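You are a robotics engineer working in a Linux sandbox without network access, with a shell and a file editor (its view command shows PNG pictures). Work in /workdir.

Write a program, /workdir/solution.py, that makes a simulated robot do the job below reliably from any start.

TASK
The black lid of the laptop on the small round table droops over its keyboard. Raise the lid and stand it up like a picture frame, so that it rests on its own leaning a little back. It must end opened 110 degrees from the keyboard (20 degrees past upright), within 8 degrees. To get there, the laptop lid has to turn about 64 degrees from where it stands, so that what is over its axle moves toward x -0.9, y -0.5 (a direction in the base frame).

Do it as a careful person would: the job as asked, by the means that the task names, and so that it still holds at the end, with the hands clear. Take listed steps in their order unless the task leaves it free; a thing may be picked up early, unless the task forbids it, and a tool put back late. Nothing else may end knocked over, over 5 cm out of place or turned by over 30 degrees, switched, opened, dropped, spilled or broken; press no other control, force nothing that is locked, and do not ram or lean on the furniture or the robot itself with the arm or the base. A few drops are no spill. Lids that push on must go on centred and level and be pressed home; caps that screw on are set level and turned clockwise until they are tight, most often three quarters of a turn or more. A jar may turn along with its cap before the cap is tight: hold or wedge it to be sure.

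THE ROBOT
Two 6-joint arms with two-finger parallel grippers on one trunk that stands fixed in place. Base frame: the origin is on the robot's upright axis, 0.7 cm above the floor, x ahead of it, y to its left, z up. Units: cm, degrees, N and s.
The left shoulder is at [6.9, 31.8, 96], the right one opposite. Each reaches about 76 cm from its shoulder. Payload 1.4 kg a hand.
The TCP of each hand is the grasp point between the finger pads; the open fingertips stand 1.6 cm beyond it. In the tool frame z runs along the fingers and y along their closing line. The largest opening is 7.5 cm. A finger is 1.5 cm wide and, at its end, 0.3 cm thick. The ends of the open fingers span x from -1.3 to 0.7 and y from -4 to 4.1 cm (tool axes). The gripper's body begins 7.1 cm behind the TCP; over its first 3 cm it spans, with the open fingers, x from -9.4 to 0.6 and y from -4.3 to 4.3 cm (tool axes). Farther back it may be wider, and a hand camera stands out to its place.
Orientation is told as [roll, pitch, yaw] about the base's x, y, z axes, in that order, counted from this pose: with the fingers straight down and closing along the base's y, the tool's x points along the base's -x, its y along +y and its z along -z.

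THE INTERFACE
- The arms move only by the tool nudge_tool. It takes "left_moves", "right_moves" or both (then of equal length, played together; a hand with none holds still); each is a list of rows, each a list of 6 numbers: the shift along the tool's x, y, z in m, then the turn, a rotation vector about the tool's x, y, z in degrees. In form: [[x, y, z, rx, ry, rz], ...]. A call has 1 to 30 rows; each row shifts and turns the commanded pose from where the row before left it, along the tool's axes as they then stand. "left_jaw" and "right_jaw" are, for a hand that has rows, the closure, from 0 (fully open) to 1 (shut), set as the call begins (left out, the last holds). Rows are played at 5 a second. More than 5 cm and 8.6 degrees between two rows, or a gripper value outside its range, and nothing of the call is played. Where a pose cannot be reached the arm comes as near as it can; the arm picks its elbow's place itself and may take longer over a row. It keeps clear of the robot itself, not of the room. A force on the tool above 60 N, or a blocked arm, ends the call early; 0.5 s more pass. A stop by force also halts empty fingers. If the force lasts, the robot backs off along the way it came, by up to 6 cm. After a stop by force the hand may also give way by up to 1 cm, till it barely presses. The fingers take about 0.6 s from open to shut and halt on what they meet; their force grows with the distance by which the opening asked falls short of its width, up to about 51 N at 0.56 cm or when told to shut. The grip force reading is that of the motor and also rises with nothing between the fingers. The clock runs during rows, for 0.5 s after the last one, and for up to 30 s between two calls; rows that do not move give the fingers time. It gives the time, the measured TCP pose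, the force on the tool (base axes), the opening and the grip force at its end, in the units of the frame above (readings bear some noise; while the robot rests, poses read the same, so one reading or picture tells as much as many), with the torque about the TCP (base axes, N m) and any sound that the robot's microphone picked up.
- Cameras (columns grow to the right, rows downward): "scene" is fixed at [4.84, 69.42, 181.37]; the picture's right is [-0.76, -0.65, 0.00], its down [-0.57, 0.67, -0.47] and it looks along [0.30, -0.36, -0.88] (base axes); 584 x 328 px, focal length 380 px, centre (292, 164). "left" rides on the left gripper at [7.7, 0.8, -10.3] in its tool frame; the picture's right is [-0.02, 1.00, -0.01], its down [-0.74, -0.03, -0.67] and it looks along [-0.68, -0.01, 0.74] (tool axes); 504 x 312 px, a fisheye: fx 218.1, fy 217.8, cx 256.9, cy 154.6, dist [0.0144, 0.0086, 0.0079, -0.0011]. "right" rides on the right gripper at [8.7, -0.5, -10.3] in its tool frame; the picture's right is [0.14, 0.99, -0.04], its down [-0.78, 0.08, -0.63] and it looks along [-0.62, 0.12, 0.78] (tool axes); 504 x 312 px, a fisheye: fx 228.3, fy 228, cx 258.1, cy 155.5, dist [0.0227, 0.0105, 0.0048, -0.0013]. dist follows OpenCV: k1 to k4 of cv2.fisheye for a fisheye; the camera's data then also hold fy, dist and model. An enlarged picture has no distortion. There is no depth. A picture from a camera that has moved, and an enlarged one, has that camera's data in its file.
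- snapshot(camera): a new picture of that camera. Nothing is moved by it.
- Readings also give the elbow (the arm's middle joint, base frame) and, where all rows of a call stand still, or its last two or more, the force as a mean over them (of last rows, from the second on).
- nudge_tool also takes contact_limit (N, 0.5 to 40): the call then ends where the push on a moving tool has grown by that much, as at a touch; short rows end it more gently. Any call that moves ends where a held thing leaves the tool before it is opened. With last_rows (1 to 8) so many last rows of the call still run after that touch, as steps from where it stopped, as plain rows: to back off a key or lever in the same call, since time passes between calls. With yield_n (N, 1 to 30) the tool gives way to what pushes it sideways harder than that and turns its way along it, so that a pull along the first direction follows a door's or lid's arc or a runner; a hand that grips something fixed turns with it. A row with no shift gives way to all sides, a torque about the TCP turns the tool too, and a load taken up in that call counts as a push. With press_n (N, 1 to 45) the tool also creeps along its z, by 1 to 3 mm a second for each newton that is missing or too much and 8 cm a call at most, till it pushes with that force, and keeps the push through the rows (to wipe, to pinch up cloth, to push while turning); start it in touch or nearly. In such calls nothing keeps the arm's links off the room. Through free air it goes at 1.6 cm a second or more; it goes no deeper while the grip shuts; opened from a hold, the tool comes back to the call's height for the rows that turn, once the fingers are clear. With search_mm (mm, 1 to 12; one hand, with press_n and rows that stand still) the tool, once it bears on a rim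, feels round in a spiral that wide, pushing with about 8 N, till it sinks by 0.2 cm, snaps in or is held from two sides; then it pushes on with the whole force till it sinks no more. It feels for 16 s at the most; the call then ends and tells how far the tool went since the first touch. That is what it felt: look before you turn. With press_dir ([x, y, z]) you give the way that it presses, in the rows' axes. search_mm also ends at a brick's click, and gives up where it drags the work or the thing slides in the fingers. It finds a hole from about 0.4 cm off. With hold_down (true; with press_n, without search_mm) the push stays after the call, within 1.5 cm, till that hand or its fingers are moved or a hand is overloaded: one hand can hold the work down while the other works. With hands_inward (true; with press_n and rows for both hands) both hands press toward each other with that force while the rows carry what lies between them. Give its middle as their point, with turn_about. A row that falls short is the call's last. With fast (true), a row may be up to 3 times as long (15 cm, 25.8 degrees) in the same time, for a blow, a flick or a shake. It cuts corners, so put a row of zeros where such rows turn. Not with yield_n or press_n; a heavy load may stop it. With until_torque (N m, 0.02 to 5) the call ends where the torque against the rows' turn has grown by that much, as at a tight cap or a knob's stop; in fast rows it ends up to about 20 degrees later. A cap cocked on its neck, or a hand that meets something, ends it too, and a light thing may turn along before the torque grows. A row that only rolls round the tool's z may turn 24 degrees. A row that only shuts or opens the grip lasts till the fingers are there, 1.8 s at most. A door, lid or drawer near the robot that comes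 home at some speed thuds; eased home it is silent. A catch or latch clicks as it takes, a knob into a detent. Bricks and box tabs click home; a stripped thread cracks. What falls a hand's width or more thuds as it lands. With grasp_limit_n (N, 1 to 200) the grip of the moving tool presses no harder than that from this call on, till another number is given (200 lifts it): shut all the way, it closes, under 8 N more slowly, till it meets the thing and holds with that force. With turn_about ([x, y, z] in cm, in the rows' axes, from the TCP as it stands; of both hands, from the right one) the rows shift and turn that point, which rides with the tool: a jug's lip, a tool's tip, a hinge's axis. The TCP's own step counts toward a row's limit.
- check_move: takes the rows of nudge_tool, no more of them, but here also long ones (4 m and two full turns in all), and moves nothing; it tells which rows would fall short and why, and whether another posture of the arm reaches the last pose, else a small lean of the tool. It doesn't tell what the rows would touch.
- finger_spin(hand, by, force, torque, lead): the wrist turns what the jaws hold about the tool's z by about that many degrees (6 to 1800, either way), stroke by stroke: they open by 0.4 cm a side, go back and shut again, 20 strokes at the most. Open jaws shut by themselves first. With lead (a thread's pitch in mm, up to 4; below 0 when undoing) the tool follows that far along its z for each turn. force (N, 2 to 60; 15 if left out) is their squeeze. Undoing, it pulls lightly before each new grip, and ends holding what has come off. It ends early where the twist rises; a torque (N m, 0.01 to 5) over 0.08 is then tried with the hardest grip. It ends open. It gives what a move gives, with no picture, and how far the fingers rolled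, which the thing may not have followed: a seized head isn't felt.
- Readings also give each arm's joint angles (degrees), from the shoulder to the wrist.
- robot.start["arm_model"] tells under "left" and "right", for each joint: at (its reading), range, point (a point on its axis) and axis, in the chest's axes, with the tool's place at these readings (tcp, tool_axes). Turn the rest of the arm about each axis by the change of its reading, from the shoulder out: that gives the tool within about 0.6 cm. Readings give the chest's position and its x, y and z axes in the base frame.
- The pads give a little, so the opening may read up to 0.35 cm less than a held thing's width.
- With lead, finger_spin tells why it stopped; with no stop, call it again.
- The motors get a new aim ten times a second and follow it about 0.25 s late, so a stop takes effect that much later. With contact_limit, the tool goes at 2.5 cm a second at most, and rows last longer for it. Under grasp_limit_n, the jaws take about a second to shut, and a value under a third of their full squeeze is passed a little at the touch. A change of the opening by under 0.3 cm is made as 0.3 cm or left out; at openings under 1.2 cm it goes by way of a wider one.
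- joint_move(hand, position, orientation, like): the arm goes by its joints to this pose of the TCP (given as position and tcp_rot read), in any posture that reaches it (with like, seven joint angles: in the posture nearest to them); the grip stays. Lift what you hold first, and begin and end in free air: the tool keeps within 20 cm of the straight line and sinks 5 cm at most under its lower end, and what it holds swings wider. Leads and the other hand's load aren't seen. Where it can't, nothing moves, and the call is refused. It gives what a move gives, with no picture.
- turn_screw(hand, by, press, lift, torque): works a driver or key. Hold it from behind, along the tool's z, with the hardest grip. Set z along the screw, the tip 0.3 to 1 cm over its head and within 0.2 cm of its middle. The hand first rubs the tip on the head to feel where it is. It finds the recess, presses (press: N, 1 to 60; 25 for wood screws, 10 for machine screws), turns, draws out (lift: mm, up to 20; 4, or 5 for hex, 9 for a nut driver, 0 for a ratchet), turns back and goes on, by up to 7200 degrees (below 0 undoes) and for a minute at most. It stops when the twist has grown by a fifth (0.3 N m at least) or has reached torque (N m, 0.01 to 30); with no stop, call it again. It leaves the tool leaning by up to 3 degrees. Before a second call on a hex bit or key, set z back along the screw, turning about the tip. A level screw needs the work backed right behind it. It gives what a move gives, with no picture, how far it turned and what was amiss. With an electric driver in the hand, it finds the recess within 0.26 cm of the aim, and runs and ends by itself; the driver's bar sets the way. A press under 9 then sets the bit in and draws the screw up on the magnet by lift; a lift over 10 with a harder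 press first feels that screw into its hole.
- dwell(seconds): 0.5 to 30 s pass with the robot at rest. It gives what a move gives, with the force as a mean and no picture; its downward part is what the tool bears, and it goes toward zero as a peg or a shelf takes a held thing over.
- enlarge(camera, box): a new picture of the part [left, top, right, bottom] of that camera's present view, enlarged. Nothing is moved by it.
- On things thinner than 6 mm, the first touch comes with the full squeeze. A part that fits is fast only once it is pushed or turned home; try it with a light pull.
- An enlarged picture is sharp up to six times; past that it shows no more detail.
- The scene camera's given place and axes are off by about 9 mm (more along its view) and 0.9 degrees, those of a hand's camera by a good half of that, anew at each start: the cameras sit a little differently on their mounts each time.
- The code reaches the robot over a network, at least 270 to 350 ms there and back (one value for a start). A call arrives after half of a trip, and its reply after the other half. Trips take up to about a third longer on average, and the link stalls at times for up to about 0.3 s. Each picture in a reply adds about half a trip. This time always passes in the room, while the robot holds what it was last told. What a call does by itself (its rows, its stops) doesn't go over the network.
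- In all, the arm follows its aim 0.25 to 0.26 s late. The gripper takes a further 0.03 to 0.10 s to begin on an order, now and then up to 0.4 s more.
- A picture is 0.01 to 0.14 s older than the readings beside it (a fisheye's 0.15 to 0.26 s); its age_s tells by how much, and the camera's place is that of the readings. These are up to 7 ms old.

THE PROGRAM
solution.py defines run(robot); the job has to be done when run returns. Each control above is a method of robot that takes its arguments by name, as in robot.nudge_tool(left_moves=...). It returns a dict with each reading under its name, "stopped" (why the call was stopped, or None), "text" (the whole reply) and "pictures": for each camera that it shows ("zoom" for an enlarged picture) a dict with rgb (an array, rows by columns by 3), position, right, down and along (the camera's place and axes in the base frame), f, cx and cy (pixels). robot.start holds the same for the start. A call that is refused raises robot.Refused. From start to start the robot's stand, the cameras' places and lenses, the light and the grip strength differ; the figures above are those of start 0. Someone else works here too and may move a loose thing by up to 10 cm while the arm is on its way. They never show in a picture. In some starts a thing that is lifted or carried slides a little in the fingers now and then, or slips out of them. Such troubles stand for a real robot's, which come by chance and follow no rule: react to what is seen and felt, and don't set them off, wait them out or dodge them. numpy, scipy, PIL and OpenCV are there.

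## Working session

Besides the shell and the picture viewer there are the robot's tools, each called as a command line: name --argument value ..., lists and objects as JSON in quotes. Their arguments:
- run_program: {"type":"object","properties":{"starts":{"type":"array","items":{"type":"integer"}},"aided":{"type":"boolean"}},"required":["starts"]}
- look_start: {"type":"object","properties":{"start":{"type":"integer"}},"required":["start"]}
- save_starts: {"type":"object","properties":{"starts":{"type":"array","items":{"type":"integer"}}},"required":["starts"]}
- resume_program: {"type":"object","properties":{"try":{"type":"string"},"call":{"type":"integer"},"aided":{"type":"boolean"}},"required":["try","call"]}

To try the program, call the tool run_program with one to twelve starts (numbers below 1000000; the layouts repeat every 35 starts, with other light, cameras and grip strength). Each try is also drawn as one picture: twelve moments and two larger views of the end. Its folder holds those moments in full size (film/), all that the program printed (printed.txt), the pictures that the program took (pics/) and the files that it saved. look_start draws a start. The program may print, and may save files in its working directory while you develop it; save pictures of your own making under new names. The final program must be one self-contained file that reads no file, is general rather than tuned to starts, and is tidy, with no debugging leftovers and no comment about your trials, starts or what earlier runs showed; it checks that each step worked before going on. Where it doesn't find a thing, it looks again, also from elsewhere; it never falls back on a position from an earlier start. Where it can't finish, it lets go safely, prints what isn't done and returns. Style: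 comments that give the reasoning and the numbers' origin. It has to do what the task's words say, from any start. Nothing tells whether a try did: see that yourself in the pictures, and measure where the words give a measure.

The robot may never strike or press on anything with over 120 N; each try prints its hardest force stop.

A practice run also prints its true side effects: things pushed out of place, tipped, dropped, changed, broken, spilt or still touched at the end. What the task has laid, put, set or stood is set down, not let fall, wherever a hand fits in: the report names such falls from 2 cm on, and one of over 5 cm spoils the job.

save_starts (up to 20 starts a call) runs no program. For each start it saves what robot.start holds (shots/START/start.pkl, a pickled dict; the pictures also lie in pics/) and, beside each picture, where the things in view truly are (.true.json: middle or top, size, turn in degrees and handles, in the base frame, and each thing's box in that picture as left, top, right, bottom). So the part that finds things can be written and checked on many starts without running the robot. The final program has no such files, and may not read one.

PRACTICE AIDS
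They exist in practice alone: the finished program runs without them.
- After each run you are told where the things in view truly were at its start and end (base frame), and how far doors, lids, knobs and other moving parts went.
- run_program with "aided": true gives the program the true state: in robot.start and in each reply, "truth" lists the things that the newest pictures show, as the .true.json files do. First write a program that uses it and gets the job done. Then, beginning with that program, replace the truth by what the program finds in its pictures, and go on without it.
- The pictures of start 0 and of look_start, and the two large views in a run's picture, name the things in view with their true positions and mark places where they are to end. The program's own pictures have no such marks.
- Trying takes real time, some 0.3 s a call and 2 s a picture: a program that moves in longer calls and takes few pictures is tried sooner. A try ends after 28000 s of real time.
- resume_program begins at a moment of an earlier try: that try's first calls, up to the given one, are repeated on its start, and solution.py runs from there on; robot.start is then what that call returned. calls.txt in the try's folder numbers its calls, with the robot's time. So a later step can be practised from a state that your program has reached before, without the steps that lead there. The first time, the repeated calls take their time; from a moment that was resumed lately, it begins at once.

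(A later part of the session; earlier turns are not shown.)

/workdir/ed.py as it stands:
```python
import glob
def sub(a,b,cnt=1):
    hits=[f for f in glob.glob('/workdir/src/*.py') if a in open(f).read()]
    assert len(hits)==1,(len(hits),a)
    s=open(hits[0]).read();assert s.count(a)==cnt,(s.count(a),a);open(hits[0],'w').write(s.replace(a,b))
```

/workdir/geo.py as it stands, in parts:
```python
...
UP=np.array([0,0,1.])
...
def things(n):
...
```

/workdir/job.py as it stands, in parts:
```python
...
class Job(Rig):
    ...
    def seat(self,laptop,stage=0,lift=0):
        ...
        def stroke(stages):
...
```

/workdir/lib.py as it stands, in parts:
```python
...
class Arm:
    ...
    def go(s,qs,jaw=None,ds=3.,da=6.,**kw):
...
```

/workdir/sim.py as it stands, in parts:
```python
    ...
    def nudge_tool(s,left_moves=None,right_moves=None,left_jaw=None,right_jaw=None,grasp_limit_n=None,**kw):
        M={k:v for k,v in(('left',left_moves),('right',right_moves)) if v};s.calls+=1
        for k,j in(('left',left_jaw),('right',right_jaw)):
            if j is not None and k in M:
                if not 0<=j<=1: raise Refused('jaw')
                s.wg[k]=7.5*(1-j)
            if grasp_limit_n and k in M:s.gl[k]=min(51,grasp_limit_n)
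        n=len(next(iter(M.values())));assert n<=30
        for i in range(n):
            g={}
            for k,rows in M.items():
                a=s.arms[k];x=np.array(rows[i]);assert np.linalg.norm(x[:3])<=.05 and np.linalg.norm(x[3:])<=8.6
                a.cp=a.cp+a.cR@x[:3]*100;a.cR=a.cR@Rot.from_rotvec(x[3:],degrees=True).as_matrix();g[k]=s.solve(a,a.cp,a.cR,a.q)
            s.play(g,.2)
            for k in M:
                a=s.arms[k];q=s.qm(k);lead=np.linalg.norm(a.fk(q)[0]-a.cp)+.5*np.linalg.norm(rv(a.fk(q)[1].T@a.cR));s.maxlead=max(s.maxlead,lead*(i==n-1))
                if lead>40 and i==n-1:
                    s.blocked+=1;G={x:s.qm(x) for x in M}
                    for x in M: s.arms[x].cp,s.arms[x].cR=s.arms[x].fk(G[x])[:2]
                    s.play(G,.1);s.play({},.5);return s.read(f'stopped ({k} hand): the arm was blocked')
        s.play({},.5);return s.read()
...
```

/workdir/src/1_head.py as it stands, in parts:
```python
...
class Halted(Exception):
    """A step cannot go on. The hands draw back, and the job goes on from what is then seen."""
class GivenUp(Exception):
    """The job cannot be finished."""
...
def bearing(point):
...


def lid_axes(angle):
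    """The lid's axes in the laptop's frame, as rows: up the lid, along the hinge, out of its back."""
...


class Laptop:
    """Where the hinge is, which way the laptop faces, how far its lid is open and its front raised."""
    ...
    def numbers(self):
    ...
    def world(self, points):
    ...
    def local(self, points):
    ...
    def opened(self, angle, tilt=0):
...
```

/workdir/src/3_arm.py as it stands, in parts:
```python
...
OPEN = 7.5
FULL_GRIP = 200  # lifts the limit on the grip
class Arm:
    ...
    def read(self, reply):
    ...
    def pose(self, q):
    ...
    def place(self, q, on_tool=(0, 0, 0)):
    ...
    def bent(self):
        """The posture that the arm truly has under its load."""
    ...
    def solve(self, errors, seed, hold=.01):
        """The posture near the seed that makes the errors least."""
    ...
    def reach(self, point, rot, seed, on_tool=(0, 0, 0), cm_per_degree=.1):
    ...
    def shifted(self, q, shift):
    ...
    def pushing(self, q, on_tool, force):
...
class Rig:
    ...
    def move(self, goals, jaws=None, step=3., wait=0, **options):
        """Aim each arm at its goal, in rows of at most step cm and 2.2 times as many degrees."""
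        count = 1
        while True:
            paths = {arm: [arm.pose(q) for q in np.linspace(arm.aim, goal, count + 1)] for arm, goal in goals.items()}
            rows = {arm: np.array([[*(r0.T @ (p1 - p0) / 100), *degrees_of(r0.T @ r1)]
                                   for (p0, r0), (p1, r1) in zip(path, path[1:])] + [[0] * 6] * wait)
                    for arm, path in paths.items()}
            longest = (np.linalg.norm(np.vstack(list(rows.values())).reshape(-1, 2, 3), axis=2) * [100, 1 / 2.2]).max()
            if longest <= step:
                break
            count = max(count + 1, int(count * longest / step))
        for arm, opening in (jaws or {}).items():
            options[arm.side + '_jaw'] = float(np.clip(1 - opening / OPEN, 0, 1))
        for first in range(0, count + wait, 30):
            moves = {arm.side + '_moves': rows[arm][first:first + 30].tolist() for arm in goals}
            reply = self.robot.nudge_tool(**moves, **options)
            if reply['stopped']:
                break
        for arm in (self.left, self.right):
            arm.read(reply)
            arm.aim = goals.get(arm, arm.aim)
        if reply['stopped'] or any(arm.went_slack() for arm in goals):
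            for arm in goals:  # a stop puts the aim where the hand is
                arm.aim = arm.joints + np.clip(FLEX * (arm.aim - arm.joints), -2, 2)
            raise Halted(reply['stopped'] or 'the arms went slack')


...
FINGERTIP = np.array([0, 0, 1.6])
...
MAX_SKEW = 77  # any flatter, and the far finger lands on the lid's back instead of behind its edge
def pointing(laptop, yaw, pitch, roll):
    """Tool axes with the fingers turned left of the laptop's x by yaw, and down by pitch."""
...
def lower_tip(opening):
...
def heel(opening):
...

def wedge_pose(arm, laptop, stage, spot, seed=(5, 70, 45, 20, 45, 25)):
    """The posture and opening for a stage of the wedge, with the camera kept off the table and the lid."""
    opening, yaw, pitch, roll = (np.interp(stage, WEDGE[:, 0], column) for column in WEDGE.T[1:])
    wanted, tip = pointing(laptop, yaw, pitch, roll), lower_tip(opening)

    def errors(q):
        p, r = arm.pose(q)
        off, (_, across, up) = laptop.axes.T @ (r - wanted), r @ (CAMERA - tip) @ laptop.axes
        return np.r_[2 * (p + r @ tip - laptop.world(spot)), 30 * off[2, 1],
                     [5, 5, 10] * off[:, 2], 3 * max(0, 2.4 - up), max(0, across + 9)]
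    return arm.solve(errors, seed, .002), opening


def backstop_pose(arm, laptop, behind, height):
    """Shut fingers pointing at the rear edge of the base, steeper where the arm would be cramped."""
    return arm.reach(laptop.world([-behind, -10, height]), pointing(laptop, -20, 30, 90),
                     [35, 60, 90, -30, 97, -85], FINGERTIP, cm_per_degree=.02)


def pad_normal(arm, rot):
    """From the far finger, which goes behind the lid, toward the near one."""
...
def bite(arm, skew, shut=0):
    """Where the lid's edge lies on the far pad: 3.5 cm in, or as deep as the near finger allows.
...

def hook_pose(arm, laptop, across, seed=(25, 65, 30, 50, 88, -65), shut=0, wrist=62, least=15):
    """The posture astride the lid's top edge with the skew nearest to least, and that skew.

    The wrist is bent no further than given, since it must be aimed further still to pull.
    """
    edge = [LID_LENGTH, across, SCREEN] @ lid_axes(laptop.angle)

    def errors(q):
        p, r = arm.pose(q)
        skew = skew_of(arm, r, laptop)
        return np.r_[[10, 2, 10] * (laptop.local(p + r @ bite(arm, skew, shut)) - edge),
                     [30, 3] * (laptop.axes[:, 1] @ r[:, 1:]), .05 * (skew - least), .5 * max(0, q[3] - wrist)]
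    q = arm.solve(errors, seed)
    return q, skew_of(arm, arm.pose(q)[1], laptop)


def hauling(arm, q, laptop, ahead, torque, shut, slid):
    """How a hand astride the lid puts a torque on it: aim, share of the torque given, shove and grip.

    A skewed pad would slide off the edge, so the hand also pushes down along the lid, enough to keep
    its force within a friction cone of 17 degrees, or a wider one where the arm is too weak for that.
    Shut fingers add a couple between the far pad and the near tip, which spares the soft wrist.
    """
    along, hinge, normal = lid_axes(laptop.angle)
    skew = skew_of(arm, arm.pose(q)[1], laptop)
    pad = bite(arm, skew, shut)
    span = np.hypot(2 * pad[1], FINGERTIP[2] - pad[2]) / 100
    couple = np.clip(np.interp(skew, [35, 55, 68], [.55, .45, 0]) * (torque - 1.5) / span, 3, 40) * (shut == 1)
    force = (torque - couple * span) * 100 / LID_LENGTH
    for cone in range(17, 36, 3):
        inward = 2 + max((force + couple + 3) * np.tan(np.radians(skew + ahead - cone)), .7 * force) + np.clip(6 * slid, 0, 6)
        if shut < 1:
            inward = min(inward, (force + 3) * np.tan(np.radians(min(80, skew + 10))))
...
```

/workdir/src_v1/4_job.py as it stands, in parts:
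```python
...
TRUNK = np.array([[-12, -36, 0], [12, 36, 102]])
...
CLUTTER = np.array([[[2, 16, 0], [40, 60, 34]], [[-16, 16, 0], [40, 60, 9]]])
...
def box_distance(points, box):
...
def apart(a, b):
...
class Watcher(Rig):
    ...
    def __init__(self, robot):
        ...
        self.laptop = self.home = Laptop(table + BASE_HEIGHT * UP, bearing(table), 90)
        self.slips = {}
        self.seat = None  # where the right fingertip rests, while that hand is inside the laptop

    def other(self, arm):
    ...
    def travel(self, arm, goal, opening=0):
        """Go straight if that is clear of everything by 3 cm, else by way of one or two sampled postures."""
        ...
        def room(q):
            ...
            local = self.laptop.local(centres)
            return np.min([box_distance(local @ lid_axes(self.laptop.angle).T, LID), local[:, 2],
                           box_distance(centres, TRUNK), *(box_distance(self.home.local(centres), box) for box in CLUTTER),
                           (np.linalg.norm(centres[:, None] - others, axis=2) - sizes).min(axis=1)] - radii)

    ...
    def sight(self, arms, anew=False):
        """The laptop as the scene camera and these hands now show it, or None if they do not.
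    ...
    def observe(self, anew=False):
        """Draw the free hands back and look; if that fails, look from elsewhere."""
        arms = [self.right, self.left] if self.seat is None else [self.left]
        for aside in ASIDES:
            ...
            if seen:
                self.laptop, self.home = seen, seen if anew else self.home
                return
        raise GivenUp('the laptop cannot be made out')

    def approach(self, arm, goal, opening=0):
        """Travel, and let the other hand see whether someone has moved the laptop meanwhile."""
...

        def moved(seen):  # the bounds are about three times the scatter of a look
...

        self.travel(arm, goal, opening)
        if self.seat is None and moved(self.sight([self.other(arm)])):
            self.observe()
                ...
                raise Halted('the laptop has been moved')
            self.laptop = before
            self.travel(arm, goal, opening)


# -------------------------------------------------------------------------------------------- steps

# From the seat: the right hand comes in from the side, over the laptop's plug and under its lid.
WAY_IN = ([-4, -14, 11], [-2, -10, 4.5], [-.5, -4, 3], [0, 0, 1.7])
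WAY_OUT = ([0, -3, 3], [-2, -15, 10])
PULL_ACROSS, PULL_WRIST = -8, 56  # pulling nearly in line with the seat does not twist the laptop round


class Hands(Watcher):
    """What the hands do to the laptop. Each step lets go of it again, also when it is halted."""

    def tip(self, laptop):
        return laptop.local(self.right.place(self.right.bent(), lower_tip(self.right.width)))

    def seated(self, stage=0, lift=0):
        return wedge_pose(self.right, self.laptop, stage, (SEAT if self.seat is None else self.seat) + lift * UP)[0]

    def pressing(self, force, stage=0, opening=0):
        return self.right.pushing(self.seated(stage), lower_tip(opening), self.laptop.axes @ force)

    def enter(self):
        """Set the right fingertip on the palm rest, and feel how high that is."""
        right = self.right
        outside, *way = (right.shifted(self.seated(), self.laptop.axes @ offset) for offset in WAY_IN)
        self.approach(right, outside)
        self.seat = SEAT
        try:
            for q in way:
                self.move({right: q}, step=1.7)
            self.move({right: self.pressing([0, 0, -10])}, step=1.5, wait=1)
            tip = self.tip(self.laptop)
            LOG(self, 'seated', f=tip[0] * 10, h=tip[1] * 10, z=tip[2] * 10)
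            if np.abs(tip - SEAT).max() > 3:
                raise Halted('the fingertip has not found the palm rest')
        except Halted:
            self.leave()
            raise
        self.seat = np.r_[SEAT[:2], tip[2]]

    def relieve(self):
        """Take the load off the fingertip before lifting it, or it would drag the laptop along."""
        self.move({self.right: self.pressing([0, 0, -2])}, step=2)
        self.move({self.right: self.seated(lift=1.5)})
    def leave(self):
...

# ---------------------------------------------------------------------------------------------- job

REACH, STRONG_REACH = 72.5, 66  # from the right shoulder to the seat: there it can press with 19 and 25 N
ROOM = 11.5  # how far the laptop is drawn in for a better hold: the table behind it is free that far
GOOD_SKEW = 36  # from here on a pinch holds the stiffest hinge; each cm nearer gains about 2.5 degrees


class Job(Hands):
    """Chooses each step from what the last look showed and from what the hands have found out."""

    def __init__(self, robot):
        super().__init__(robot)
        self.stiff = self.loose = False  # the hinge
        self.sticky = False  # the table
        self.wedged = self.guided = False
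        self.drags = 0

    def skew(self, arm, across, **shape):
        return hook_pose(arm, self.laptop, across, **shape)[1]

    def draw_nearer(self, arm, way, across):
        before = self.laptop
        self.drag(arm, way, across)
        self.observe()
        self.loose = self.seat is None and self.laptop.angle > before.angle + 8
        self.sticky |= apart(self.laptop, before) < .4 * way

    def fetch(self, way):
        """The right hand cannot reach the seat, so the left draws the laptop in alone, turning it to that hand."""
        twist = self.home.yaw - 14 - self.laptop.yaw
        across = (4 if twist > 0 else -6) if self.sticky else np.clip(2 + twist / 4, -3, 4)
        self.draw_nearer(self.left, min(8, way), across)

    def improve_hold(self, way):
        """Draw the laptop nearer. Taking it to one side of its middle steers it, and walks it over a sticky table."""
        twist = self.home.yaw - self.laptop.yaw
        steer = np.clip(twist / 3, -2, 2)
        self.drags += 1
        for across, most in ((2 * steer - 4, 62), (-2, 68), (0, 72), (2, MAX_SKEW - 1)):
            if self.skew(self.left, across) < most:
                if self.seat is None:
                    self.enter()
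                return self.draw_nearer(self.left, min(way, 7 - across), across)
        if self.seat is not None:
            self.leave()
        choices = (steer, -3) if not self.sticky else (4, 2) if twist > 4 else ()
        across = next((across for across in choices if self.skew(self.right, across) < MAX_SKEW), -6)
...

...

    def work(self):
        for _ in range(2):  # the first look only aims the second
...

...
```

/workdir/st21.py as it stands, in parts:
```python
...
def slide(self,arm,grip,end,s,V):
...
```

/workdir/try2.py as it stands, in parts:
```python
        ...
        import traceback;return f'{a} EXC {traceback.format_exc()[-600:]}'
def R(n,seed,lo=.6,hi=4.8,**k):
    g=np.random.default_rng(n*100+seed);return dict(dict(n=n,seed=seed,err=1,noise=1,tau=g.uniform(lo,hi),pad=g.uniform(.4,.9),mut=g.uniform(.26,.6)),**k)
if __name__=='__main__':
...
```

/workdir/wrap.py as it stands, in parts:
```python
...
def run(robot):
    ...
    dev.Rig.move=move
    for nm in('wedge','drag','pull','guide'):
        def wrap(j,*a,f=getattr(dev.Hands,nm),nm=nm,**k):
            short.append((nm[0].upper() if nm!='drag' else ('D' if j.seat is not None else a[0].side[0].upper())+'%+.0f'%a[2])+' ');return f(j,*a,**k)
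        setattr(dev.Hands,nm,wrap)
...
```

```bash
cd /workdir && python - <<'E'
from ed import sub
sub('''def wedge_pose(arm, laptop, stage, spot, seed=(5, 70, 45, 20, 45, 25)):''','''def wedge_pose(arm, laptop, stage, spot, seed=None):''')
sub('''    return arm.solve(errors, seed, .002), opening''','''    return arm.solve(errors, [5, 70, 45, 20, 45, 15 - laptop.tilt] if seed is None else seed, .002), opening''')
sub('''def backstop_pose(arm, laptop, behind, height):''','''def backstop_pose(arm, laptop, spot):''')
sub('''    return arm.reach(laptop.world([-behind, -10, height]), pointing(laptop, -20, 30, 90),
                     [35, 60, 90, -30, 97, -85], FINGERTIP, cm_per_degree=.02)''','''    point = laptop.world(spot)
    seed = [arm.mirror * bearing(point - arm.points[0]), 60, 90, -30, 97, -85]
    return arm.reach(point, pointing(laptop, 20 * arm.mirror, 33, 90), seed, FINGERTIP, cm_per_degree=.02)''')
sub('''shut=0, wrist=62, least=15):''','''shut=0, wrist=66, least=6):''')
s=open('src/3_arm.py').read();a=s.index('def hauling')
s=s[:a]+'''class Hook:
    """A hand astride the lid's top edge, and the torque that it has found the lid to need.

    Its angles are the lid's to the table, whether the base lies flat or not.
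    """

    def __init__(self, arm, laptop, across):
        self.arm, self.laptop, self.across, self.angle = arm, laptop, across, laptop.angle
        self.q, self.skew = hook_pose(arm, laptop, across)
        self.torque = self.shut = 0
        self.radius = self.first_radius = LID_LENGTH

    def pad(self):
        return self.laptop.local(self.arm.place(self.arm.bent(), bite(self.arm, self.skew) * [1, self.arm.width / OPEN, 1]))

    def feel(self):
        edge = self.pad()[::2]
        self.angle, self.radius = bearing(edge), np.linalg.norm(edge)

    def hauling(self, ahead):
        """How the hand puts its torque on a lid so many degrees further on: aim, shove, opening and grip.

        A skewed pad would slide off the edge, so the hand also pushes down along the lid, enough to keep
        its force within a friction cone of 17 degrees, or a wider one where the arm is too weak for that.
        Shut fingers add a couple between the far pad and the near tip, which does not shove the laptop.
        """
        arm, torque, laptop = self.arm, self.torque, self.laptop.opened(self.angle + ahead)
        # The harder the pull, the more of the wrist's range is kept for aiming beyond the posture.
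        q, skew = hook_pose(arm, laptop, self.across, self.q, self.shut, np.interp(torque, [1.5, 3.5], [66, 56]))
        along, hinge, normal = lid_axes(laptop.angle)
        pad = bite(arm, skew, self.shut)
        span = np.hypot(2 * pad[1], FINGERTIP[2] - pad[2]) / 100
        by_couple = np.interp(skew, [20, 35, 55, 68], [.9 * torque, .55 * torque - .8, .45 * torque - .7, 0])
        couple = np.clip(by_couple / span, 3, 40) * (self.shut == 1)
        force = (torque - couple * span) * 100 / LID_LENGTH
        for cone in range(17, 36, 3):
            inward = 2 + max((force + couple + 3) * np.tan(np.radians(skew + ahead - cone)), .7 * force, 4 * self.shut)
            inward += np.clip(6 * (self.radius - self.first_radius), 0, 6)  # the pad has begun to slide
            if self.shut < 1:
                inward = min(inward, (force + 3) * np.tan(np.radians(min(80, skew + 10))))
            push = force * normal - inward * along
            lead = arm.lead(q, arm.place(q, pad), laptop.axes @ push, -couple * span * laptop.axes @ hinge)
            share = arm.share(q, lead)
            if share == 1:
                break
        self.q, self.skew, self.torque = q, skew, share * torque
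        grip = ((force + 2 * couple) * np.cos(np.radians(skew)) + inward * np.sin(np.radians(skew))) / 2
        grip = max(8, grip * np.interp(skew, [10, 20], [1.4, 1]))
        return q + share * lead, -push[0], *((0, float(grip)) if self.shut == 1 else (2 * pad[1], FULL_GRIP))
'''
open('src/3_arm.py','w').write(s)

s=open('src/4_job.py').read()
s=s.replace('''        self.seat = None  # where the right fingertip rests, while that hand is inside the laptop
''','')
s=s.replace('''box_distance(local @ lid_axes(self.laptop.angle).T, LID), local[:, 2],
                           box_distance(centres, TRUNK), *(box_distance(self.home.local(centres), box) for box in CLUTTER),''','''box_distance(local @ lid_axes(self.laptop.angle).T, LID), box_distance(local, BASE),
                           centres[:, 2] - self.laptop.hinge[2], box_distance(centres, TRUNK),
                           *(box_distance(self.home.local(centres), box) for box in CLUTTER),''')
s=s.replace('''        """Draw the free hands back and look; if that fails, look from elsewhere."""
        arms = [self.right, self.left] if self.seat is None else [self.left]''','''        """Draw the hands back and look; if that fails, look from elsewhere."""
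        arms = [self.right, self.left]''')
s=s.replace("if self.seat is None and moved(self.sight([self.other(arm)])):","if not self.busy and moved(self.sight([self.other(arm)])):")
s=s.replace('''        self.slips = {}
''','''        self.slips = {}
        self.busy = False  # a hand has left its viewpoint since the last look
''')
s=s.replace('''                self.laptop, self.home = seen, seen if anew else self.home
''','''                self.laptop, self.home, self.busy = seen, seen if anew else self.home, False
''')
s=s.replace('''            self.laptop = before
            self.travel(arm, goal, opening)
''','''            self.laptop = before
            self.travel(arm, goal, opening)
        self.busy = True
''')
a=s.index('# From the seat: the right hand comes in');b=s.index('# ---------------------------------------------------------------------------------------------- job')
s=s[:a]+'''# From the seat: the right hand comes in from the side, over the laptop's plug and under its lid.
WAY_IN = ([-4, -14, 11], [-2, -10, 4.5], [-.5, -4, 3], [0, 0, 1.7])
WAY_OUT = ([0, 0, 1.5], [0, -3, 3], [-2, -15, 10])
PULL_ACROSS = -8  # pulling nearly in line with the seat does not twist the laptop round


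class Holds(Watcher):
    """The ways in which a hand takes hold of the laptop. Each lets go again, also when it is halted."""

    def __init__(self, robot):
        super().__init__(robot)
        self.seat = SEAT

    def tip(self, laptop):
        return laptop.local(self.right.place(self.right.bent(), lower_tip(self.right.width)))

    def seated(self, stage=0, lift=0):
        return wedge_pose(self.right, self.laptop, stage, self.seat + lift * UP)[0]

    def pressing(self, force, stage=0, opening=0):
        return self.right.pushing(self.seated(stage), lower_tip(opening), self.laptop.axes @ force)

    @contextmanager
    def holding_down(self):
        """Set the right fingertip on the palm rest; if the base lies flat, feel how high that is."""
        right, self.seat = self.right, SEAT
        outside, *way = (right.shifted(self.seated(), self.laptop.axes @ offset) for offset in WAY_IN)
        self.approach(right, outside)
        try:
            for q in way:
                self.move({right: q}, step=1.7)
            if not self.laptop.tilt:
                self.move({right: self.pressing([0, 0, -12])}, step=1.5, wait=1)
                tip = self.tip(self.laptop)
                LOG(self, 'seated', f=tip[0] * 10, h=tip[1] * 10, z=tip[2] * 10)
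                if np.abs(tip - SEAT).max() > 3:
                    raise Halted('the fingertip has not found the palm rest')
                self.seat = np.r_[SEAT[:2], tip[2]]
            yield
            self.move({right: self.pressing([0, 0, -2])}, step=2)  # lifted under load, it would drag the laptop
        finally:
            for offset in WAY_OUT:
                self.move({right: right.shifted(self.seated(), self.laptop.axes @ offset)}, {right: 0}, step=2)

    @contextmanager
    def backing(self, arm, across):
        """Put shut fingers behind the rear edge; yields their aim for a given shove on the laptop."""
        laptop = self.laptop
        # They go right down to the table first, so as not to slide over the thin base.
        above, low, down, home = (backstop_pose(arm, laptop, [-behind, across, height])
                                  for behind, height in ((4.5, 4), (2.5, 0), (2.5, -2.5), (0, -1.4)))
        self.travel(arm, above)
        try:
            for q in (low, down, home):
                self.move({arm: q}, step=1.5)
            yield lambda shove: arm.pushing(home, FINGERTIP, laptop.axes @ [max(1, shove - 3), 0, -4])
        finally:
            for q in (low, above):
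                self.move({arm: q}, step=2)

    @contextmanager
    def astride(self, arm, across):
        """Put the open fingers over the lid's top edge; yields that hold."""
        hook = Hook(arm, self.laptop, across)
        q, rot = hook.q, arm.pose(hook.q)[1]
        gap, ahead = -pad_normal(arm, rot), rot[:, 2]  # the far finger passes 2 cm clear of the edge
        self.approach(arm, arm.shifted(q, 2 * gap - 8 * ahead + 2 * UP), OPEN)
        try:
            self.move({arm: arm.shifted(q, 2 * gap - 3 * ahead)}, step=2)
            self.move({arm: arm.shifted(q, 2 * gap + .5 * ahead)}, step=1.5)
            if hook.skew > 60:  # the bite is shallow then: settle till the near finger rests on the lid
                self.move({arm: arm.shifted(q, .7 * gap + 1.2 * ahead - 1.5 * UP)}, step=1.5)
            self.move({arm: arm.pushing(q, [0, 0, 0], 3 * ahead - 3 * gap)}, step=1.5, wait=1)
            hook.feel()
            hook.first_radius = hook.radius
            LOG(self, 'straddled', skew=hook.skew, est=hook.angle, r=hook.radius * 10)
            yield hook
        finally:
            q = arm.bent()
            rot = arm.pose(q)[1]
            gap, ahead = -pad_normal(arm, rot) * np.interp(arm.width, [4, 7], [0, 2]), rot[:, 2]
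            self.move({arm: q}, step=1, grasp_limit_n=8)  # unload first, so that the hand does not spring
            self.move({arm: arm.shifted(q, gap - ahead)}, {arm: OPEN}, step=.5, wait=2, grasp_limit_n=FULL_GRIP)
            self.move({arm: arm.shifted(q, gap - 8 * ahead + 2 * UP)}, step=2)
            LOG(self, 'off')


class Hands(Holds):
    """What the hands do to the laptop."""

    def wedge(self):
        """Prise the lid up with the right hand's heel; tells whether the hand got through its stroke.

        The push on the sloping screen would shove the laptop toward the robot, so the left fingers
        back its rear edge.
        """
        left, right, laptop = self.left, self.right, self.laptop
        # The stroke begins at the stage where the heel is still just clear of the screen.
        stages = list(np.arange(6, np.interp(laptop.angle, [46, 54, 62], [1.6, 2.8, 3.6]), -.2))
        with self.holding_down(), self.backing(left, -10) as backing:
            self.move({right: self.seated(lift=1)}, step=2)
            self.move({right: self.seated(min(stages[-1] - .1, 3), .7)}, step=2)
            q, heave, trim, waited = self.seated(stages[-1]), 0., np.zeros(3), 0
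            while waited < 12:
                q, opening = wedge_pose(right, laptop, stages[-1], self.seat, q)
                tip, top = right.place(q, [lower_tip(opening), heel(opening)])
                angle = bearing(laptop.local(top)[::2])
                normal = laptop.axes @ lid_axes(angle)[2]
                trim[2] = -12 - .7 * heave  # the tip bears down harder than the heel lifts
                lead = right.lead(q, tip, laptop.axes @ trim) + right.lead(q, top, heave * normal)
                share = right.share(q, lead)
                heave *= share
                self.move({right: q + share * lead, left: backing(.85 * heave)},
                          {right: opening}, step=1.5, wait=1, grasp_limit_n=FULL_GRIP)
                lag = (top - right.place(right.bent(), heel(opening))) @ normal
                strayed = self.tip(laptop) - self.seat
                self.laptop = laptop.opened(max(angle, laptop.angle))
                LOG(self, 'wedge', s=stages[-1] * 100, heave=heave, sh=share * 100, lag=lag * 10, f=strayed[0] * 10, h=strayed[1] * 10, z=strayed[2] * 10)
                # The arm gives about 1 cm to 3 N, so this gain takes up a lag in one go.
                heave = max(0, heave + np.clip(3 * lag, -4, 3))
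                trim = np.clip(trim - .5 * (strayed - [1.3 * lag, 0, 0]), -6, 6)
                waited += 1 if share == 1 else 4
                if strayed[2] > 1.2 or heave > 27 or len(stages) == 1 and lag < .5:
                    break
                if lag < .8 and len(stages) > 1:
                    stages.pop()
                    waited = 0
            self.move({right: self.pressing([0, 0, -4], max(2, stages[-1] - 1.5), 6), left: backing(0)}, step=2)
            self.move({right: self.seated(2, 1)}, {right: 0}, step=2)
        return stages[-1] > 5.5

    def drag(self, arm, way, across, held=False):
        """Slide the laptop nearer by its lid's top edge, and a little away from the other things.

        When it is held, the right fingertip rides along and keeps it from rearing up or twisting.
        """
        laptop, turned = self.laptop, np.clip(self.home.yaw - self.laptop.yaw, -way, way)
        with self.astride(arm, across) as hook:
            def touching():
                return laptop.world([hook.pad(), self.tip(laptop)][:1 + held])

            spots, forces = laptop.local(touching()), np.array([[-2., 0], [0, 0]][:1 + held])
            aimed = waited = 0
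            while waited < 9:
                self.laptop = Laptop(laptop.world([-aimed, -.15 * aimed, 0]), laptop.yaw + turned * aimed / way, laptop.angle)
                hook.q, hook.skew = hook_pose(arm, self.laptop, across, hook.q)
                # Bearing down like this keeps the pad on the edge, and is too little to shut a soft hinge.
                goals = {arm: arm.pushing(hook.q, bite(arm, hook.skew), laptop.axes @ [*forces[0], .45 * forces[0, 0] - 4])}
                if held:
                    goals[self.right] = self.pressing([*forces[1], -12])
                self.move(goals, step=1.2)
                lags = (self.laptop.world(spots) - touching()) @ laptop.axes
                LOG(self, 'drag', d=aimed * 10, s=hook.skew, **{f'F{i}': v for i, v in enumerate(forces.ravel())}, **{f'e{i}': 10 * v for i, v in enumerate(lags.ravel())})
                forces = np.clip(forces + np.clip(1.5 * lags[:, :2], -2, 2), [-18 if held else -13, -4], [2, 4])
                following = lags[:, 0].min() > -1
                if np.abs(lags[:, 2]).max() > 2.5 or following and aimed == way:
                    break
                aimed, waited = (min(way, aimed + 1), 0) if following else (aimed, waited + 1)

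    def haul(self, hook, target, helping=None):
        """Draw the lid up to 4 degrees toward the target, and raise or ease the torque by how it followed."""
        wanted, before = np.clip(target - hook.angle, -4, 4), hook.angle
        aim, shove, opening, grip = hook.hauling(wanted * np.interp(hook.skew, [40, 65], [1, .25]))
        goals = {self.left: aim, self.right: helping(shove)} if helping else {self.left: aim}
        self.move(goals, {self.left: opening}, step=1.5, wait=1, grasp_limit_n=grip)
        hook.feel()
        change = np.clip(.16 * (.8 * wanted - hook.angle + before), -.55, .15 if 0 < hook.shut < 1 else .55)
        hook.torque = np.clip(hook.torque + change, 0, 6.5)

    def spread(self, hook, goal, sparing=False):
        """Haul the lid to the goal while the right fingertip presses the base flat; tells how that went.

        When sparing, it stops where a skewed hold would be apt to slip, since a better one is to be had.
        """
        flat, angle, tilt = hook.laptop, hook.angle, self.laptop.tilt
        first, felt, press, widest, waited = None, tilt, 0 if tilt else 30, angle - tilt, 0
        for _ in range(70):
            # Lid and base share the rest of the way; the base is aimed 4 degrees into the table.
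            rest = np.clip((goal - hook.angle + felt - 4) / (goal - angle + tilt), 0, 1)
            low = rest * (tilt + 4) - 4
            press = np.clip(press + np.clip(.7 * (felt - low), -3, 3), 0 if tilt else 30, 30)
            if hook.shut or hook.torque > 2 and hook.skew < 52 and hook.angle < 85:
                hook.shut = min(1, hook.shut + .25)
            self.laptop = flat.opened(hook.angle - max(0, low), max(0, low))
            # The fingertip's friction takes a part of the left hand's shove.
            self.haul(hook, goal + 1 - rest * (goal + 1 - angle),
                      lambda shove: self.pressing([np.clip(.45 * shove + 2, 0, (.1 if tilt else .25) * press), 0, -press]))
            tip = self.tip(flat) - self.seat[2] * UP
            felt, spot = bearing(tip[::2]), np.array([np.linalg.norm(tip[::2]), tip[1]])
            first = spot if first is None else first
            self.laptop = flat.opened(hook.angle - felt, felt) if felt > 4 else flat.opened(hook.angle)
            LOG(self, 'pull', s=hook.skew, T=hook.torque * 10, N=press, est=hook.angle, a=felt, r=hook.radius * 10, f=10 * spot[0], h=10 * spot[1])
            widest, waited = (hook.angle - felt, 0) if hook.angle - felt > widest + 1 else (widest, waited + 1)
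            if hook.angle > goal - 1 and felt < 4:
                return 'open'
            if np.linalg.norm(spot - first) > (5 if tilt or hook.angle > 90 else 1.4):
                return 'slid'
            straining = sparing and hook.torque > np.interp(hook.skew, [45, 52, 70], [7, 3.3, 2.2])
            if straining or waited > 14 or abs(hook.radius - LID_LENGTH) > 3.5:
                break
        return 'stuck'

    def pull(self, sparing):
        """Open the laptop as it lies."""
        laptop = self.laptop
        with self.holding_down():
            self.move({self.right: self.pressing([2, 0, -26])}, step=1.5)
            with self.astride(self.left, PULL_ACROSS) as hook:
                # Near the goal the felt angle's error stays as it is, so the seen angle can take it out.
                return self.spread(hook, GOAL + (hook.angle - laptop.angle) * (laptop.angle > 90), sparing)

    def unfold(self):
        """Open the laptop like a book, on its rear edge: the hands then push against each other.

        That needs little friction, and raising the front takes no more than the base's weight does.
        """
        flat = self.laptop
        with self.astride(self.left, PULL_ACROSS) as hook:
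            first = hook.angle
            try:
                with self.backing(self.right, PULL_ACROSS) as backing:
                    for _ in range(30):
                        hook.shut = min(1, hook.shut + .25 * (hook.skew < 40))
                        hook.torque = min(2.2, hook.torque)
                        self.haul(hook, GOAL, backing)
                        self.laptop = flat.opened(flat.angle, hook.angle - first)
                        LOG(self, 'rear', s=hook.skew, T=hook.torque * 10, est=hook.angle, r=hook.radius * 10)
                        if hook.shut == 1 and (hook.skew < 12 and self.laptop.tilt > 22 or hook.angle > 97):
                            break
                    else:
                        raise Halted('the laptop has not come up on its edge')
                    hook.torque = 1.1
                    self.haul(hook, hook.angle, backing)
                with self.holding_down():
                    LOG(self, 'rear')
                    outcome = self.spread(hook, GOAL - 3)
                    hook.torque = min(hook.torque, 1)
                    self.haul(hook, hook.angle, lambda shove: self.pressing([0, 0, -2]))
                    return outcome
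            finally:
                level = hook.angle - self.laptop.tilt
                for _ in range(int(self.laptop.tilt / 2)):  # set it down, if it is still up
                    hook.torque = min(hook.torque, 1.1)
                    self.haul(hook, level - 2)
                self.laptop = flat.opened(level)

    def guide(self, end):
        """Pinch the middle of the lid's top edge, and lead the laptop to this place and angle."""
        left, laptop, shape = self.left, self.laptop, dict(shut=1, wrist=70, least=0)
        with self.astride(left, 0) as hook:
            q = hook_pose(left, laptop, 0, hook.q, **shape)[0]
            self.move({left: q}, {left: 3}, step=1.5)
            self.move({left: q}, {left: 0}, wait=5, grasp_limit_n=35)
            LOG(self, 'pinched')
            if left.width < .2:
                raise Halted('the fingers have missed the lid')
            offset, way = left.bent() - q, end.numbers() - laptop.numbers()
            # The lead begins as 3 N against the table's friction, and then takes up whatever lag is left.
            lead = left.lead(q, laptop.hinge + 8 * UP, 3 * way[:3] / max(1, np.linalg.norm(way[:3])))
            count = 1 + int(np.linalg.norm(way / [2, 2, 2, 5, 5]))
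            for share in np.minimum(np.arange(1, count + 8) / count, 1):
                self.laptop = Laptop.of(laptop.numbers() + share * way)
                q = hook_pose(left, self.laptop, 0, q, **shape)[0]
                self.move({left: q + left.share(q, lead) * lead}, step=.8)
                lead = np.clip(lead + .6 * (q + offset - left.bent()), -15, 15)
                LOG(self, 'guide', **{f'l{i}': v for i, v in enumerate(lead)}, lag=10 * np.linalg.norm(left.place(q + offset) - left.place(left.bent())))
                if share == 1 and np.linalg.norm((left.place(q + offset) - left.place(left.bent()))[:2]) < .4:
                    break


'''+s[b:]
a=s.index('REACH, STRONG_REACH');b=s.index('    def work(self)')
s=s[:a]+'''REACH, STRONG_REACH = 72.5, 66  # from the right shoulder to the seat: there it can press with 19 and 25 N
# How far the laptop may be drawn in for a better hold, and to get it within reach at all: the table
# behind it is free that far, and its rear corners come to the table's edge at 22 cm.
ROOM, MOST_ROOM = 11.5, 20
GOOD_SKEW = 32  # from here on a pinch holds the stiffest hinge; each cm nearer gains about 2.5 degrees


class Job(Hands):
    """Chooses each step from what the last look showed and from what the hands have found out."""

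    def __init__(self, robot):
        super().__init__(robot)
        self.stiff = self.loose = False  # the hinge
        self.sticky = self.slippery = False  # the table
        self.wedged = self.guided = False
        self.drags, self.stroke = 0, 3.5

    def skew(self, arm, across):
        return hook_pose(arm, self.laptop, across)[1]

    def fetch(self, arm, way):
        """Draw the laptop nearer with one hand, by short strokes until it has been seen to slide.

        Taking it to one side of its middle steers it, and walks it over a sticky table.
        """
        before, twist = self.laptop, self.home.yaw - self.laptop.yaw
        choices = (np.clip(twist / 3, -2, 2), -3) if not self.sticky else (5, 2) if twist > 4 else ()
        self.drag(arm, min(way, self.stroke), next((across for across in choices if self.skew(arm, across) < MAX_SKEW), -6))
        self.observe()
        self.loose = self.laptop.angle > before.angle + 5
        slid = apart(self.laptop, before) > .4 * min(way, self.stroke)
        self.sticky |= not (slid or self.loose)
        self.stroke = 3.5 if self.sticky else 8

    def improve_hold(self, way):
        """Draw the laptop nearer with both hands, or with the right till the left can get behind the lid."""
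        self.drags += 1
        for across, most in ((-4, 62), (-2, 68), (0, 72), (2, MAX_SKEW - 1)):
            if self.skew(self.left, across) < most:
                with self.holding_down():
                    self.drag(self.left, min(way, 8 - across), across, held=True)
                return self.observe()
        self.fetch(self.right, way)

    def raise_lid(self):
        laptop = self.laptop
        distance = np.linalg.norm(laptop.world(SEAT) - self.right.points[1])
        drawn = CENTRE[0] - self.home.local(laptop.world(CENTRE))[0]
        if distance > REACH and drawn < MOST_ROOM and self.skew(self.left, 0) < MAX_SKEW:
            return self.fetch(self.left, distance - REACH + 2)
        skew = self.skew(self.left, PULL_ACROSS)
        way = max(min(ROOM - drawn, (skew - GOOD_SKEW) / 2.5), min(MOST_ROOM - drawn, distance - STRONG_REACH))
        may_drag = way > 2.5 and self.drags < 4 + 3 * self.sticky
        may_wedge = not self.wedged and skew > (54 if self.stiff else 48) and laptop.angle < 64
        if may_wedge:
            self.wedged = True
            self.stiff |= not self.wedge()
        elif may_drag and (self.stiff or skew > 72):
            self.improve_hold(way)
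            # Nearer by, the right arm is stronger, so the wedge is worth one more go at the end of the way.
            self.wedged = apart(self.laptop, self.home) < ROOM - 2.5
            return
        elif skew > MAX_SKEW + 1:
            raise GivenUp('the left hand cannot get behind the lid')
        else:
            outcome = self.unfold() if (self.slippery or P.get('book')) and not may_drag and laptop.angle < 85 else self.pull(sparing=may_drag)
            self.stiff |= outcome != 'open'
            self.slippery |= outcome == 'slid' or outcome == 'stuck' and not may_drag
        self.observe()

    def step(self):
        """Do the next thing and look at what came of it; tells whether there was anything to do."""
        laptop, home = self.laptop, self.home
        if apart(laptop, home) > MOST_ROOM + 6 or abs(laptop.yaw - home.yaw) > 45:
            raise GivenUp('the laptop has slid too far to go on safely')
        # A look is good to about 1.5 degrees. While the lid is still to hand, less is put up with.
        short = GOAL - laptop.angle > (TOLERANCE - 1.5 if self.guided else 4.5)
        over = laptop.angle - GOAL > TOLERANCE - 2.5
        if short and not self.loose:
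            self.raise_lid()
        elif short or over or apart(laptop, home) > 3.8 or abs(laptop.yaw - home.yaw) > 20:
            # The cable on the palm rest slips off when the laptop is drawn in, and is pushed ahead of it on
            # the way back. Stopping 2.5 cm short keeps both of them within 5 cm of their places.
            self.guided = True
            self.guide(home.shifted([-2.5, 0, 0]).opened(GOAL if short or over else laptop.angle))
            self.observe()
        else:
            return False
        return True

'''+s[b:]
s=s.replace('''        if self.seat is not None:
            self.leave()
        for arm in (self.left, self.right):''','''        for arm in (self.left, self.right):''')
open('src/4_job.py','w').write(s)

s=open('sim.py').read()
s=s.replace("if lead>40 and i==n-1:","if (lead>40 or np.abs(a.q-q).max()>28.6) and i==n-1:")
open('sim.py','w').write(s)
for fn in('try2.py','wrap.py'):
    s=open(fn).read()
    s=s.replace("('wedge','drag','pull','guide')","('wedge','drag','pull','guide','unfold')").replace("'D' if j.seat is not None else","'D' if k.get('held') else")
    s=s.replace("g=np.random.default_rng(n*100+seed);return dict(dict(n=n,seed=seed,err=1,noise=1,tau=g.uniform(lo,hi),pad=g.uniform(.4,.9),mut=g.uniform(.26,.6)),**k)","g=np.random.default_rng(n*100+seed);t=g.uniform(lo,hi);p=g.uniform(.35,.9);m=k.get('mut',.15*4.2**g.uniform());return dict(dict(n=n,seed=seed,err=1,noise=1,tau=t,pad=p,mut=m,mu=min(.5,m*g.uniform(.8,1.2)),fr=g.uniform(.8,1.8)),**k)").replace("lo=.6,hi=4.8","lo=.45,hi=4.8")
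    open(fn,'w').write(s)
E
python try2.py "R(10,0,tau=4.3,mut=.17,pad=.45)" "drag|rear|pull|stradd|off" | cut -c1-210
```

```text
straddled skew 67 est 58 r 235 w7.5| th 58.1 d(-0.7 0.2) yaw -0.8 tilt 0.0 f0>lid [-5 -0 -3] f1>lid [2 -0 -1] rf1>base [1 1 -12]
drag d 0 s 67 F0 -2 F1 0 F2 0 F3 0 e0 0 e1 -0 e2 -0 e3 -0 e4 -0 e5 0 w7.5| th 58.1 d(-0.7 0.2) yaw -0.8 tilt 0.0 f0>lid [-6 1 -4] f1>lid [1 0 -1] rf1>base [1 1 -12]
drag d 10 s 65 F0 -2 F1 -0 F2 -0 F3 -0 e0 -7 e1 -3 e2 -2 e3 -9 e4 -1 e5 -0 w7.5| th 58.1 d(-0.9 0.2) yaw -0.7 tilt 0.0 f0>lid [-5 1 -6] rf1>base [-0 0 -12]
drag d 20 s 63 F0 -3 F1 -0 F2 -1 F3 -0 e0 -3 e1 -6 e2 -0 e3 -5 e4 -4 e5 -0 w7.5| th 58.1 d(-2.4 0.3) yaw 0.2 tilt 0.0 f0>lid [-4 -0 -6] rf1>base [-1 0 -13]
drag d 30 s 60 F0 -4 F1 -1 F2 -2 F3 -1 e0 0 e1 -5 e2 5 e3 1 e4 -6 e5 -1 w7.5| th 58.1 d(-4.2 0.3) yaw 1.0 tilt 0.0 f0>lid [-6 -1 -5] f1>lid [1 -0 -1] rf1>base [-1 0 -13]
drag d 40 s 57 F0 -3 F1 -2 F2 -2 F3 -2 e0 1 e1 -2 e2 9 e3 4 e4 -6 e5 -1 w7.5| th 58.1 d(-5.4 0.2) yaw 0.9 tilt 0.0 f0>lid [-7 -1 -4] f1>lid [1 -0 -1] rf1>base [-0 0 -14]
drag d 50 s 55 F0 -3 F1 -2 F2 -1 F3 -3 e0 -0 e1 0 e2 13 e3 5 e4 -6 e5 -1 w7.5| th 58.1 d(-6.5 0.1) yaw 0.9 tilt 0.0 f0>lid [-7 -0 -4] f1>lid [1 0 -1] rf1>base [0 -1 -14]
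drag d 60 s 53 F0 -3 F1 -2 F2 -1 F3 -4 e0 -1 e1 1 e2 17 e3 4 e4 -6 e5 -1 w7.5| th 58.0 d(-7.5 -0.1) yaw 0.9 tilt 0.0 f0>lid [-6 -0 -4] f1>lid [0 0 -0] rf1>base [1 -1 -14]
drag d 70 s 51 F0 -4 F1 -2 F2 -0 F3 -4 e0 -1 e1 1 e2 22 e3 4 e4 -6 e5 -1 w7.5| th 58.1 d(-8.6 -0.2) yaw 1.1 tilt 0.0 f0>lid [-7 -0 -3] rf1>base [2 -1 -14]
drag d 80 s 50 F0 -4 F1 -2 F2 1 F3 -4 e0 -0 e1 1 e2 23 e3 1 e4 -5 e5 -1 w7.5| th 58.1 d(-9.7 -0.3) yaw 1.4 tilt 0.0 f0>lid [-7 0 -3] rf1>base [2 -1 -14]
drag d 90 s 48 F0 -4 F1 -2 F2 1 F3 -4 e0 1 e1 -0 e2 26 e3 -0 e4 -5 e5 -1 w7.5| th 58.1 d(-10.9 -0.5) yaw 1.8 tilt 0.0 f0>lid [-7 0 -3] rf1>base [2 -1 -14]
off  w7.5| th 58.1 d(-10.8 -0.4) yaw 2.0 tilt 0.0 rf1>base [1 -2 -13]
straddled skew 48 est 56 r 229 w7.5| th 58.1 d(-10.8 -0.4) yaw 2.0 tilt 0.0 f0>lid [-5 -0 -2] rf1>base [3 2 -27]
pull s 46 T 5 N 30 est 57 a -0 r 229 f 143 h -118 w7.5| th 58.1 d(-10.8 -0.4) yaw 2.0 tilt 0.0 f0>lid [-6 1 -1] rf1>base [4 2 -30]
pull s 46 T 10 N 30 est 57 a -0 r 229 f 144 h -118 w7.5| th 58.1 d(-10.8 -0.4) yaw 2.0 tilt 0.0 f0>lid [-9 1 -1] rf1>base [4 1 -30]
pull s 46 T 15 N 30 est 57 a -0 r 228 f 160 h -120 w7.5| th 58.2 d(-10.9 -0.4) yaw 2.0 tilt 0.0 f0>lid [-11 1 -2] rf1>base [4 -0 -28]
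off  w7.5| th 58.2 d(-10.9 -0.5) yaw 1.9 tilt 0.0 rf1>base [4 1 -28]
straddled skew 48 est 59 r 211 w7.5| th 58.2 d(-12.3 -0.9) yaw -1.5 tilt 0.0 f0>lid [-2 0 -1]
rear s 43 T 6 est 58 r 203 w7.5| th 58.2 d(-12.7 -1.0) yaw -2.4 tilt 0.0 f0>lid [-4 0 -0] rf1>lid [4 -0 -3]
rear s 43 T 10 est 58 r 204 w7.5| th 58.2 d(-12.7 -1.0) yaw -2.4 tilt 0.0 f0>lid [-7 0 -1] rf1>lid [5 -0 -3]
rear s 43 T 15 est 59 r 205 w7.5| th 58.2 d(-12.7 -1.0) yaw -2.4 tilt 0.0 f0>lid [-10 0 -1] rf1>lid [8 -0 -5]
rear s 43 T 18 est 60 r 205 w7.5| th 58.2 d(-12.8 -1.0) yaw -2.5 tilt 1.0 f0>lid [-11 -1 -1] rf1>lid [10 -0 -6]
rear s 42 T 19 est 63 r 206 w7.5| th 58.2 d(-12.6 -1.2) yaw -3.4 tilt 3.4 f0>lid [-12 -0 -2] rf1>lid [12 -0 -6]
rear s 39 T 17 est 67 r 207 w7.5| th 58.2 d(-11.9 -2.1) yaw -7.3 tilt 8.4 f0>lid [-11 1 -3] rf1>lid [11 -1 -5]
rear s 35 T 14 est 72 r 207 w6.5| th 58.3 d(-11.3 -3.1) yaw -11.7 tilt 14.4 f0>lid [-9 1 -3] rf1>lid [10 -2 -3]
rear s 31 T 11 est 77 r 206 w5.1| th 58.3 d(-11.0 -3.9) yaw -15.6 tilt 20.1 f0>lid [-7 1 -3] rf1>lid [8 -2 -2]
rear s 27 T 7 est 83 r 201 w3.6| th 58.3 d(-10.8 -4.6) yaw -18.2 tilt 27.3 f0>lid [-6 2 -2] rf1>lid [7 -2 -1]
rear s 22 T 1 est 92 r 189 w0.6| th 58.3 d(-10.8 -1.4) yaw -2.5 tilt 43.8 f0>lid [-13 1 -3] f1>lid [11 0 2] rf0>lid [2 -0 0]
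rear s 14 T 3 est 94 r 186 w0.6| th 58.3 d(-10.9 -1.1) yaw -1.0 tilt 48.2 f0>lid [-10 0 -1] f1>lid [5 1 3] rf0>lid [7 -0 2]
rear s 12 T 6 est 95 r 185 w0.5| th 58.3 d(-10.9 -0.9) yaw -0.5 tilt 49.9 f0>lid [-12 -0 -1] f1>lid [6 1 4] rf0>lid [7 -0 2]
rear  w0.5| th 58.3 d(-12.3 1.0) yaw 3.0 tilt 47.7 f0>lid [-31 -3 -8] f1>lid [30 1 10]
pull s 14 T 11 N 2 est 96 a 41 r 187 f 151 h -111 w0.5| th 58.3 d(-12.3 1.1) yaw 3.6 tilt 48.1 f0>lid [-34 -3 -9] f1>lid [30 2 11] rf1>base [5 2 -5]
pull s 14 T 10 N 5 est 96 a 40 r 187 f 151 h -111 w0.5| th 58.3 d(-12.3 1.1) yaw 3.6 tilt 48.1 f0>lid [-33 -2 -7] f1>lid [27 1 10] rf1>base [7 2 -6]
pull s 14 T 9 N 8 est 96 a 40 r 187 f 152 h -111 w0.5| th 58.3 d(-12.2 1.1) yaw 3.7 tilt 48.1 f0>lid [-31 -2 -7] f1>lid [24 1 9] rf1>base [9 2 -9]
pull s 14 T 9 N 11 est 96 a 40 r 187 f 152 h -111 w0.5| th 58.3 d(-12.2 1.1) yaw 3.9 tilt 48.1 f0>lid [-29 -1 -7] f1>lid [22 -0 9] rf1>base [10 1 -11]
off  w7.5| th 57.8 d(-19.6 -3.0) yaw -34.5 tilt 0.0 
straddled skew 41 est 58 r 202 w7.5| th 57.8 d(-21.0 -2.5) yaw -38.4 tilt 0.0 f0>lid [-2 1 -0]
off  w7.5| th 51.4 d(-22.9 -1.9) yaw -43.1 tilt 0.0 link2>rlink2 [-3 -0 22] link2>rmotor [9 10 2]
straddled skew 44 est 51 r 201 w7.5| th 51.4 d(-23.8 -1.5) yaw -45.6 tilt 0.0 f0>lid [-1 1 -0]
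off  w7.5| th 45.8 d(-24.7 -0.6) yaw -49.2 tilt 0.0 link2>rlink2 [-2 -0 26] link2>rmotor [11 10 0]
FAIL 10,0 t4.3 p0.45 m0.17 |W 58(-1 0)-1|D-2 58(-11 -0)2|P 58(-11 -0)2|U 58(-20 -3)-35|U 51(-23 -2)-43|U 46(-25 -1)-49| tilt 50 {(leftf1, rightf1_2): 5, (rightlink3, table): 42, (rightlink2, leftplate): 17, (le
```

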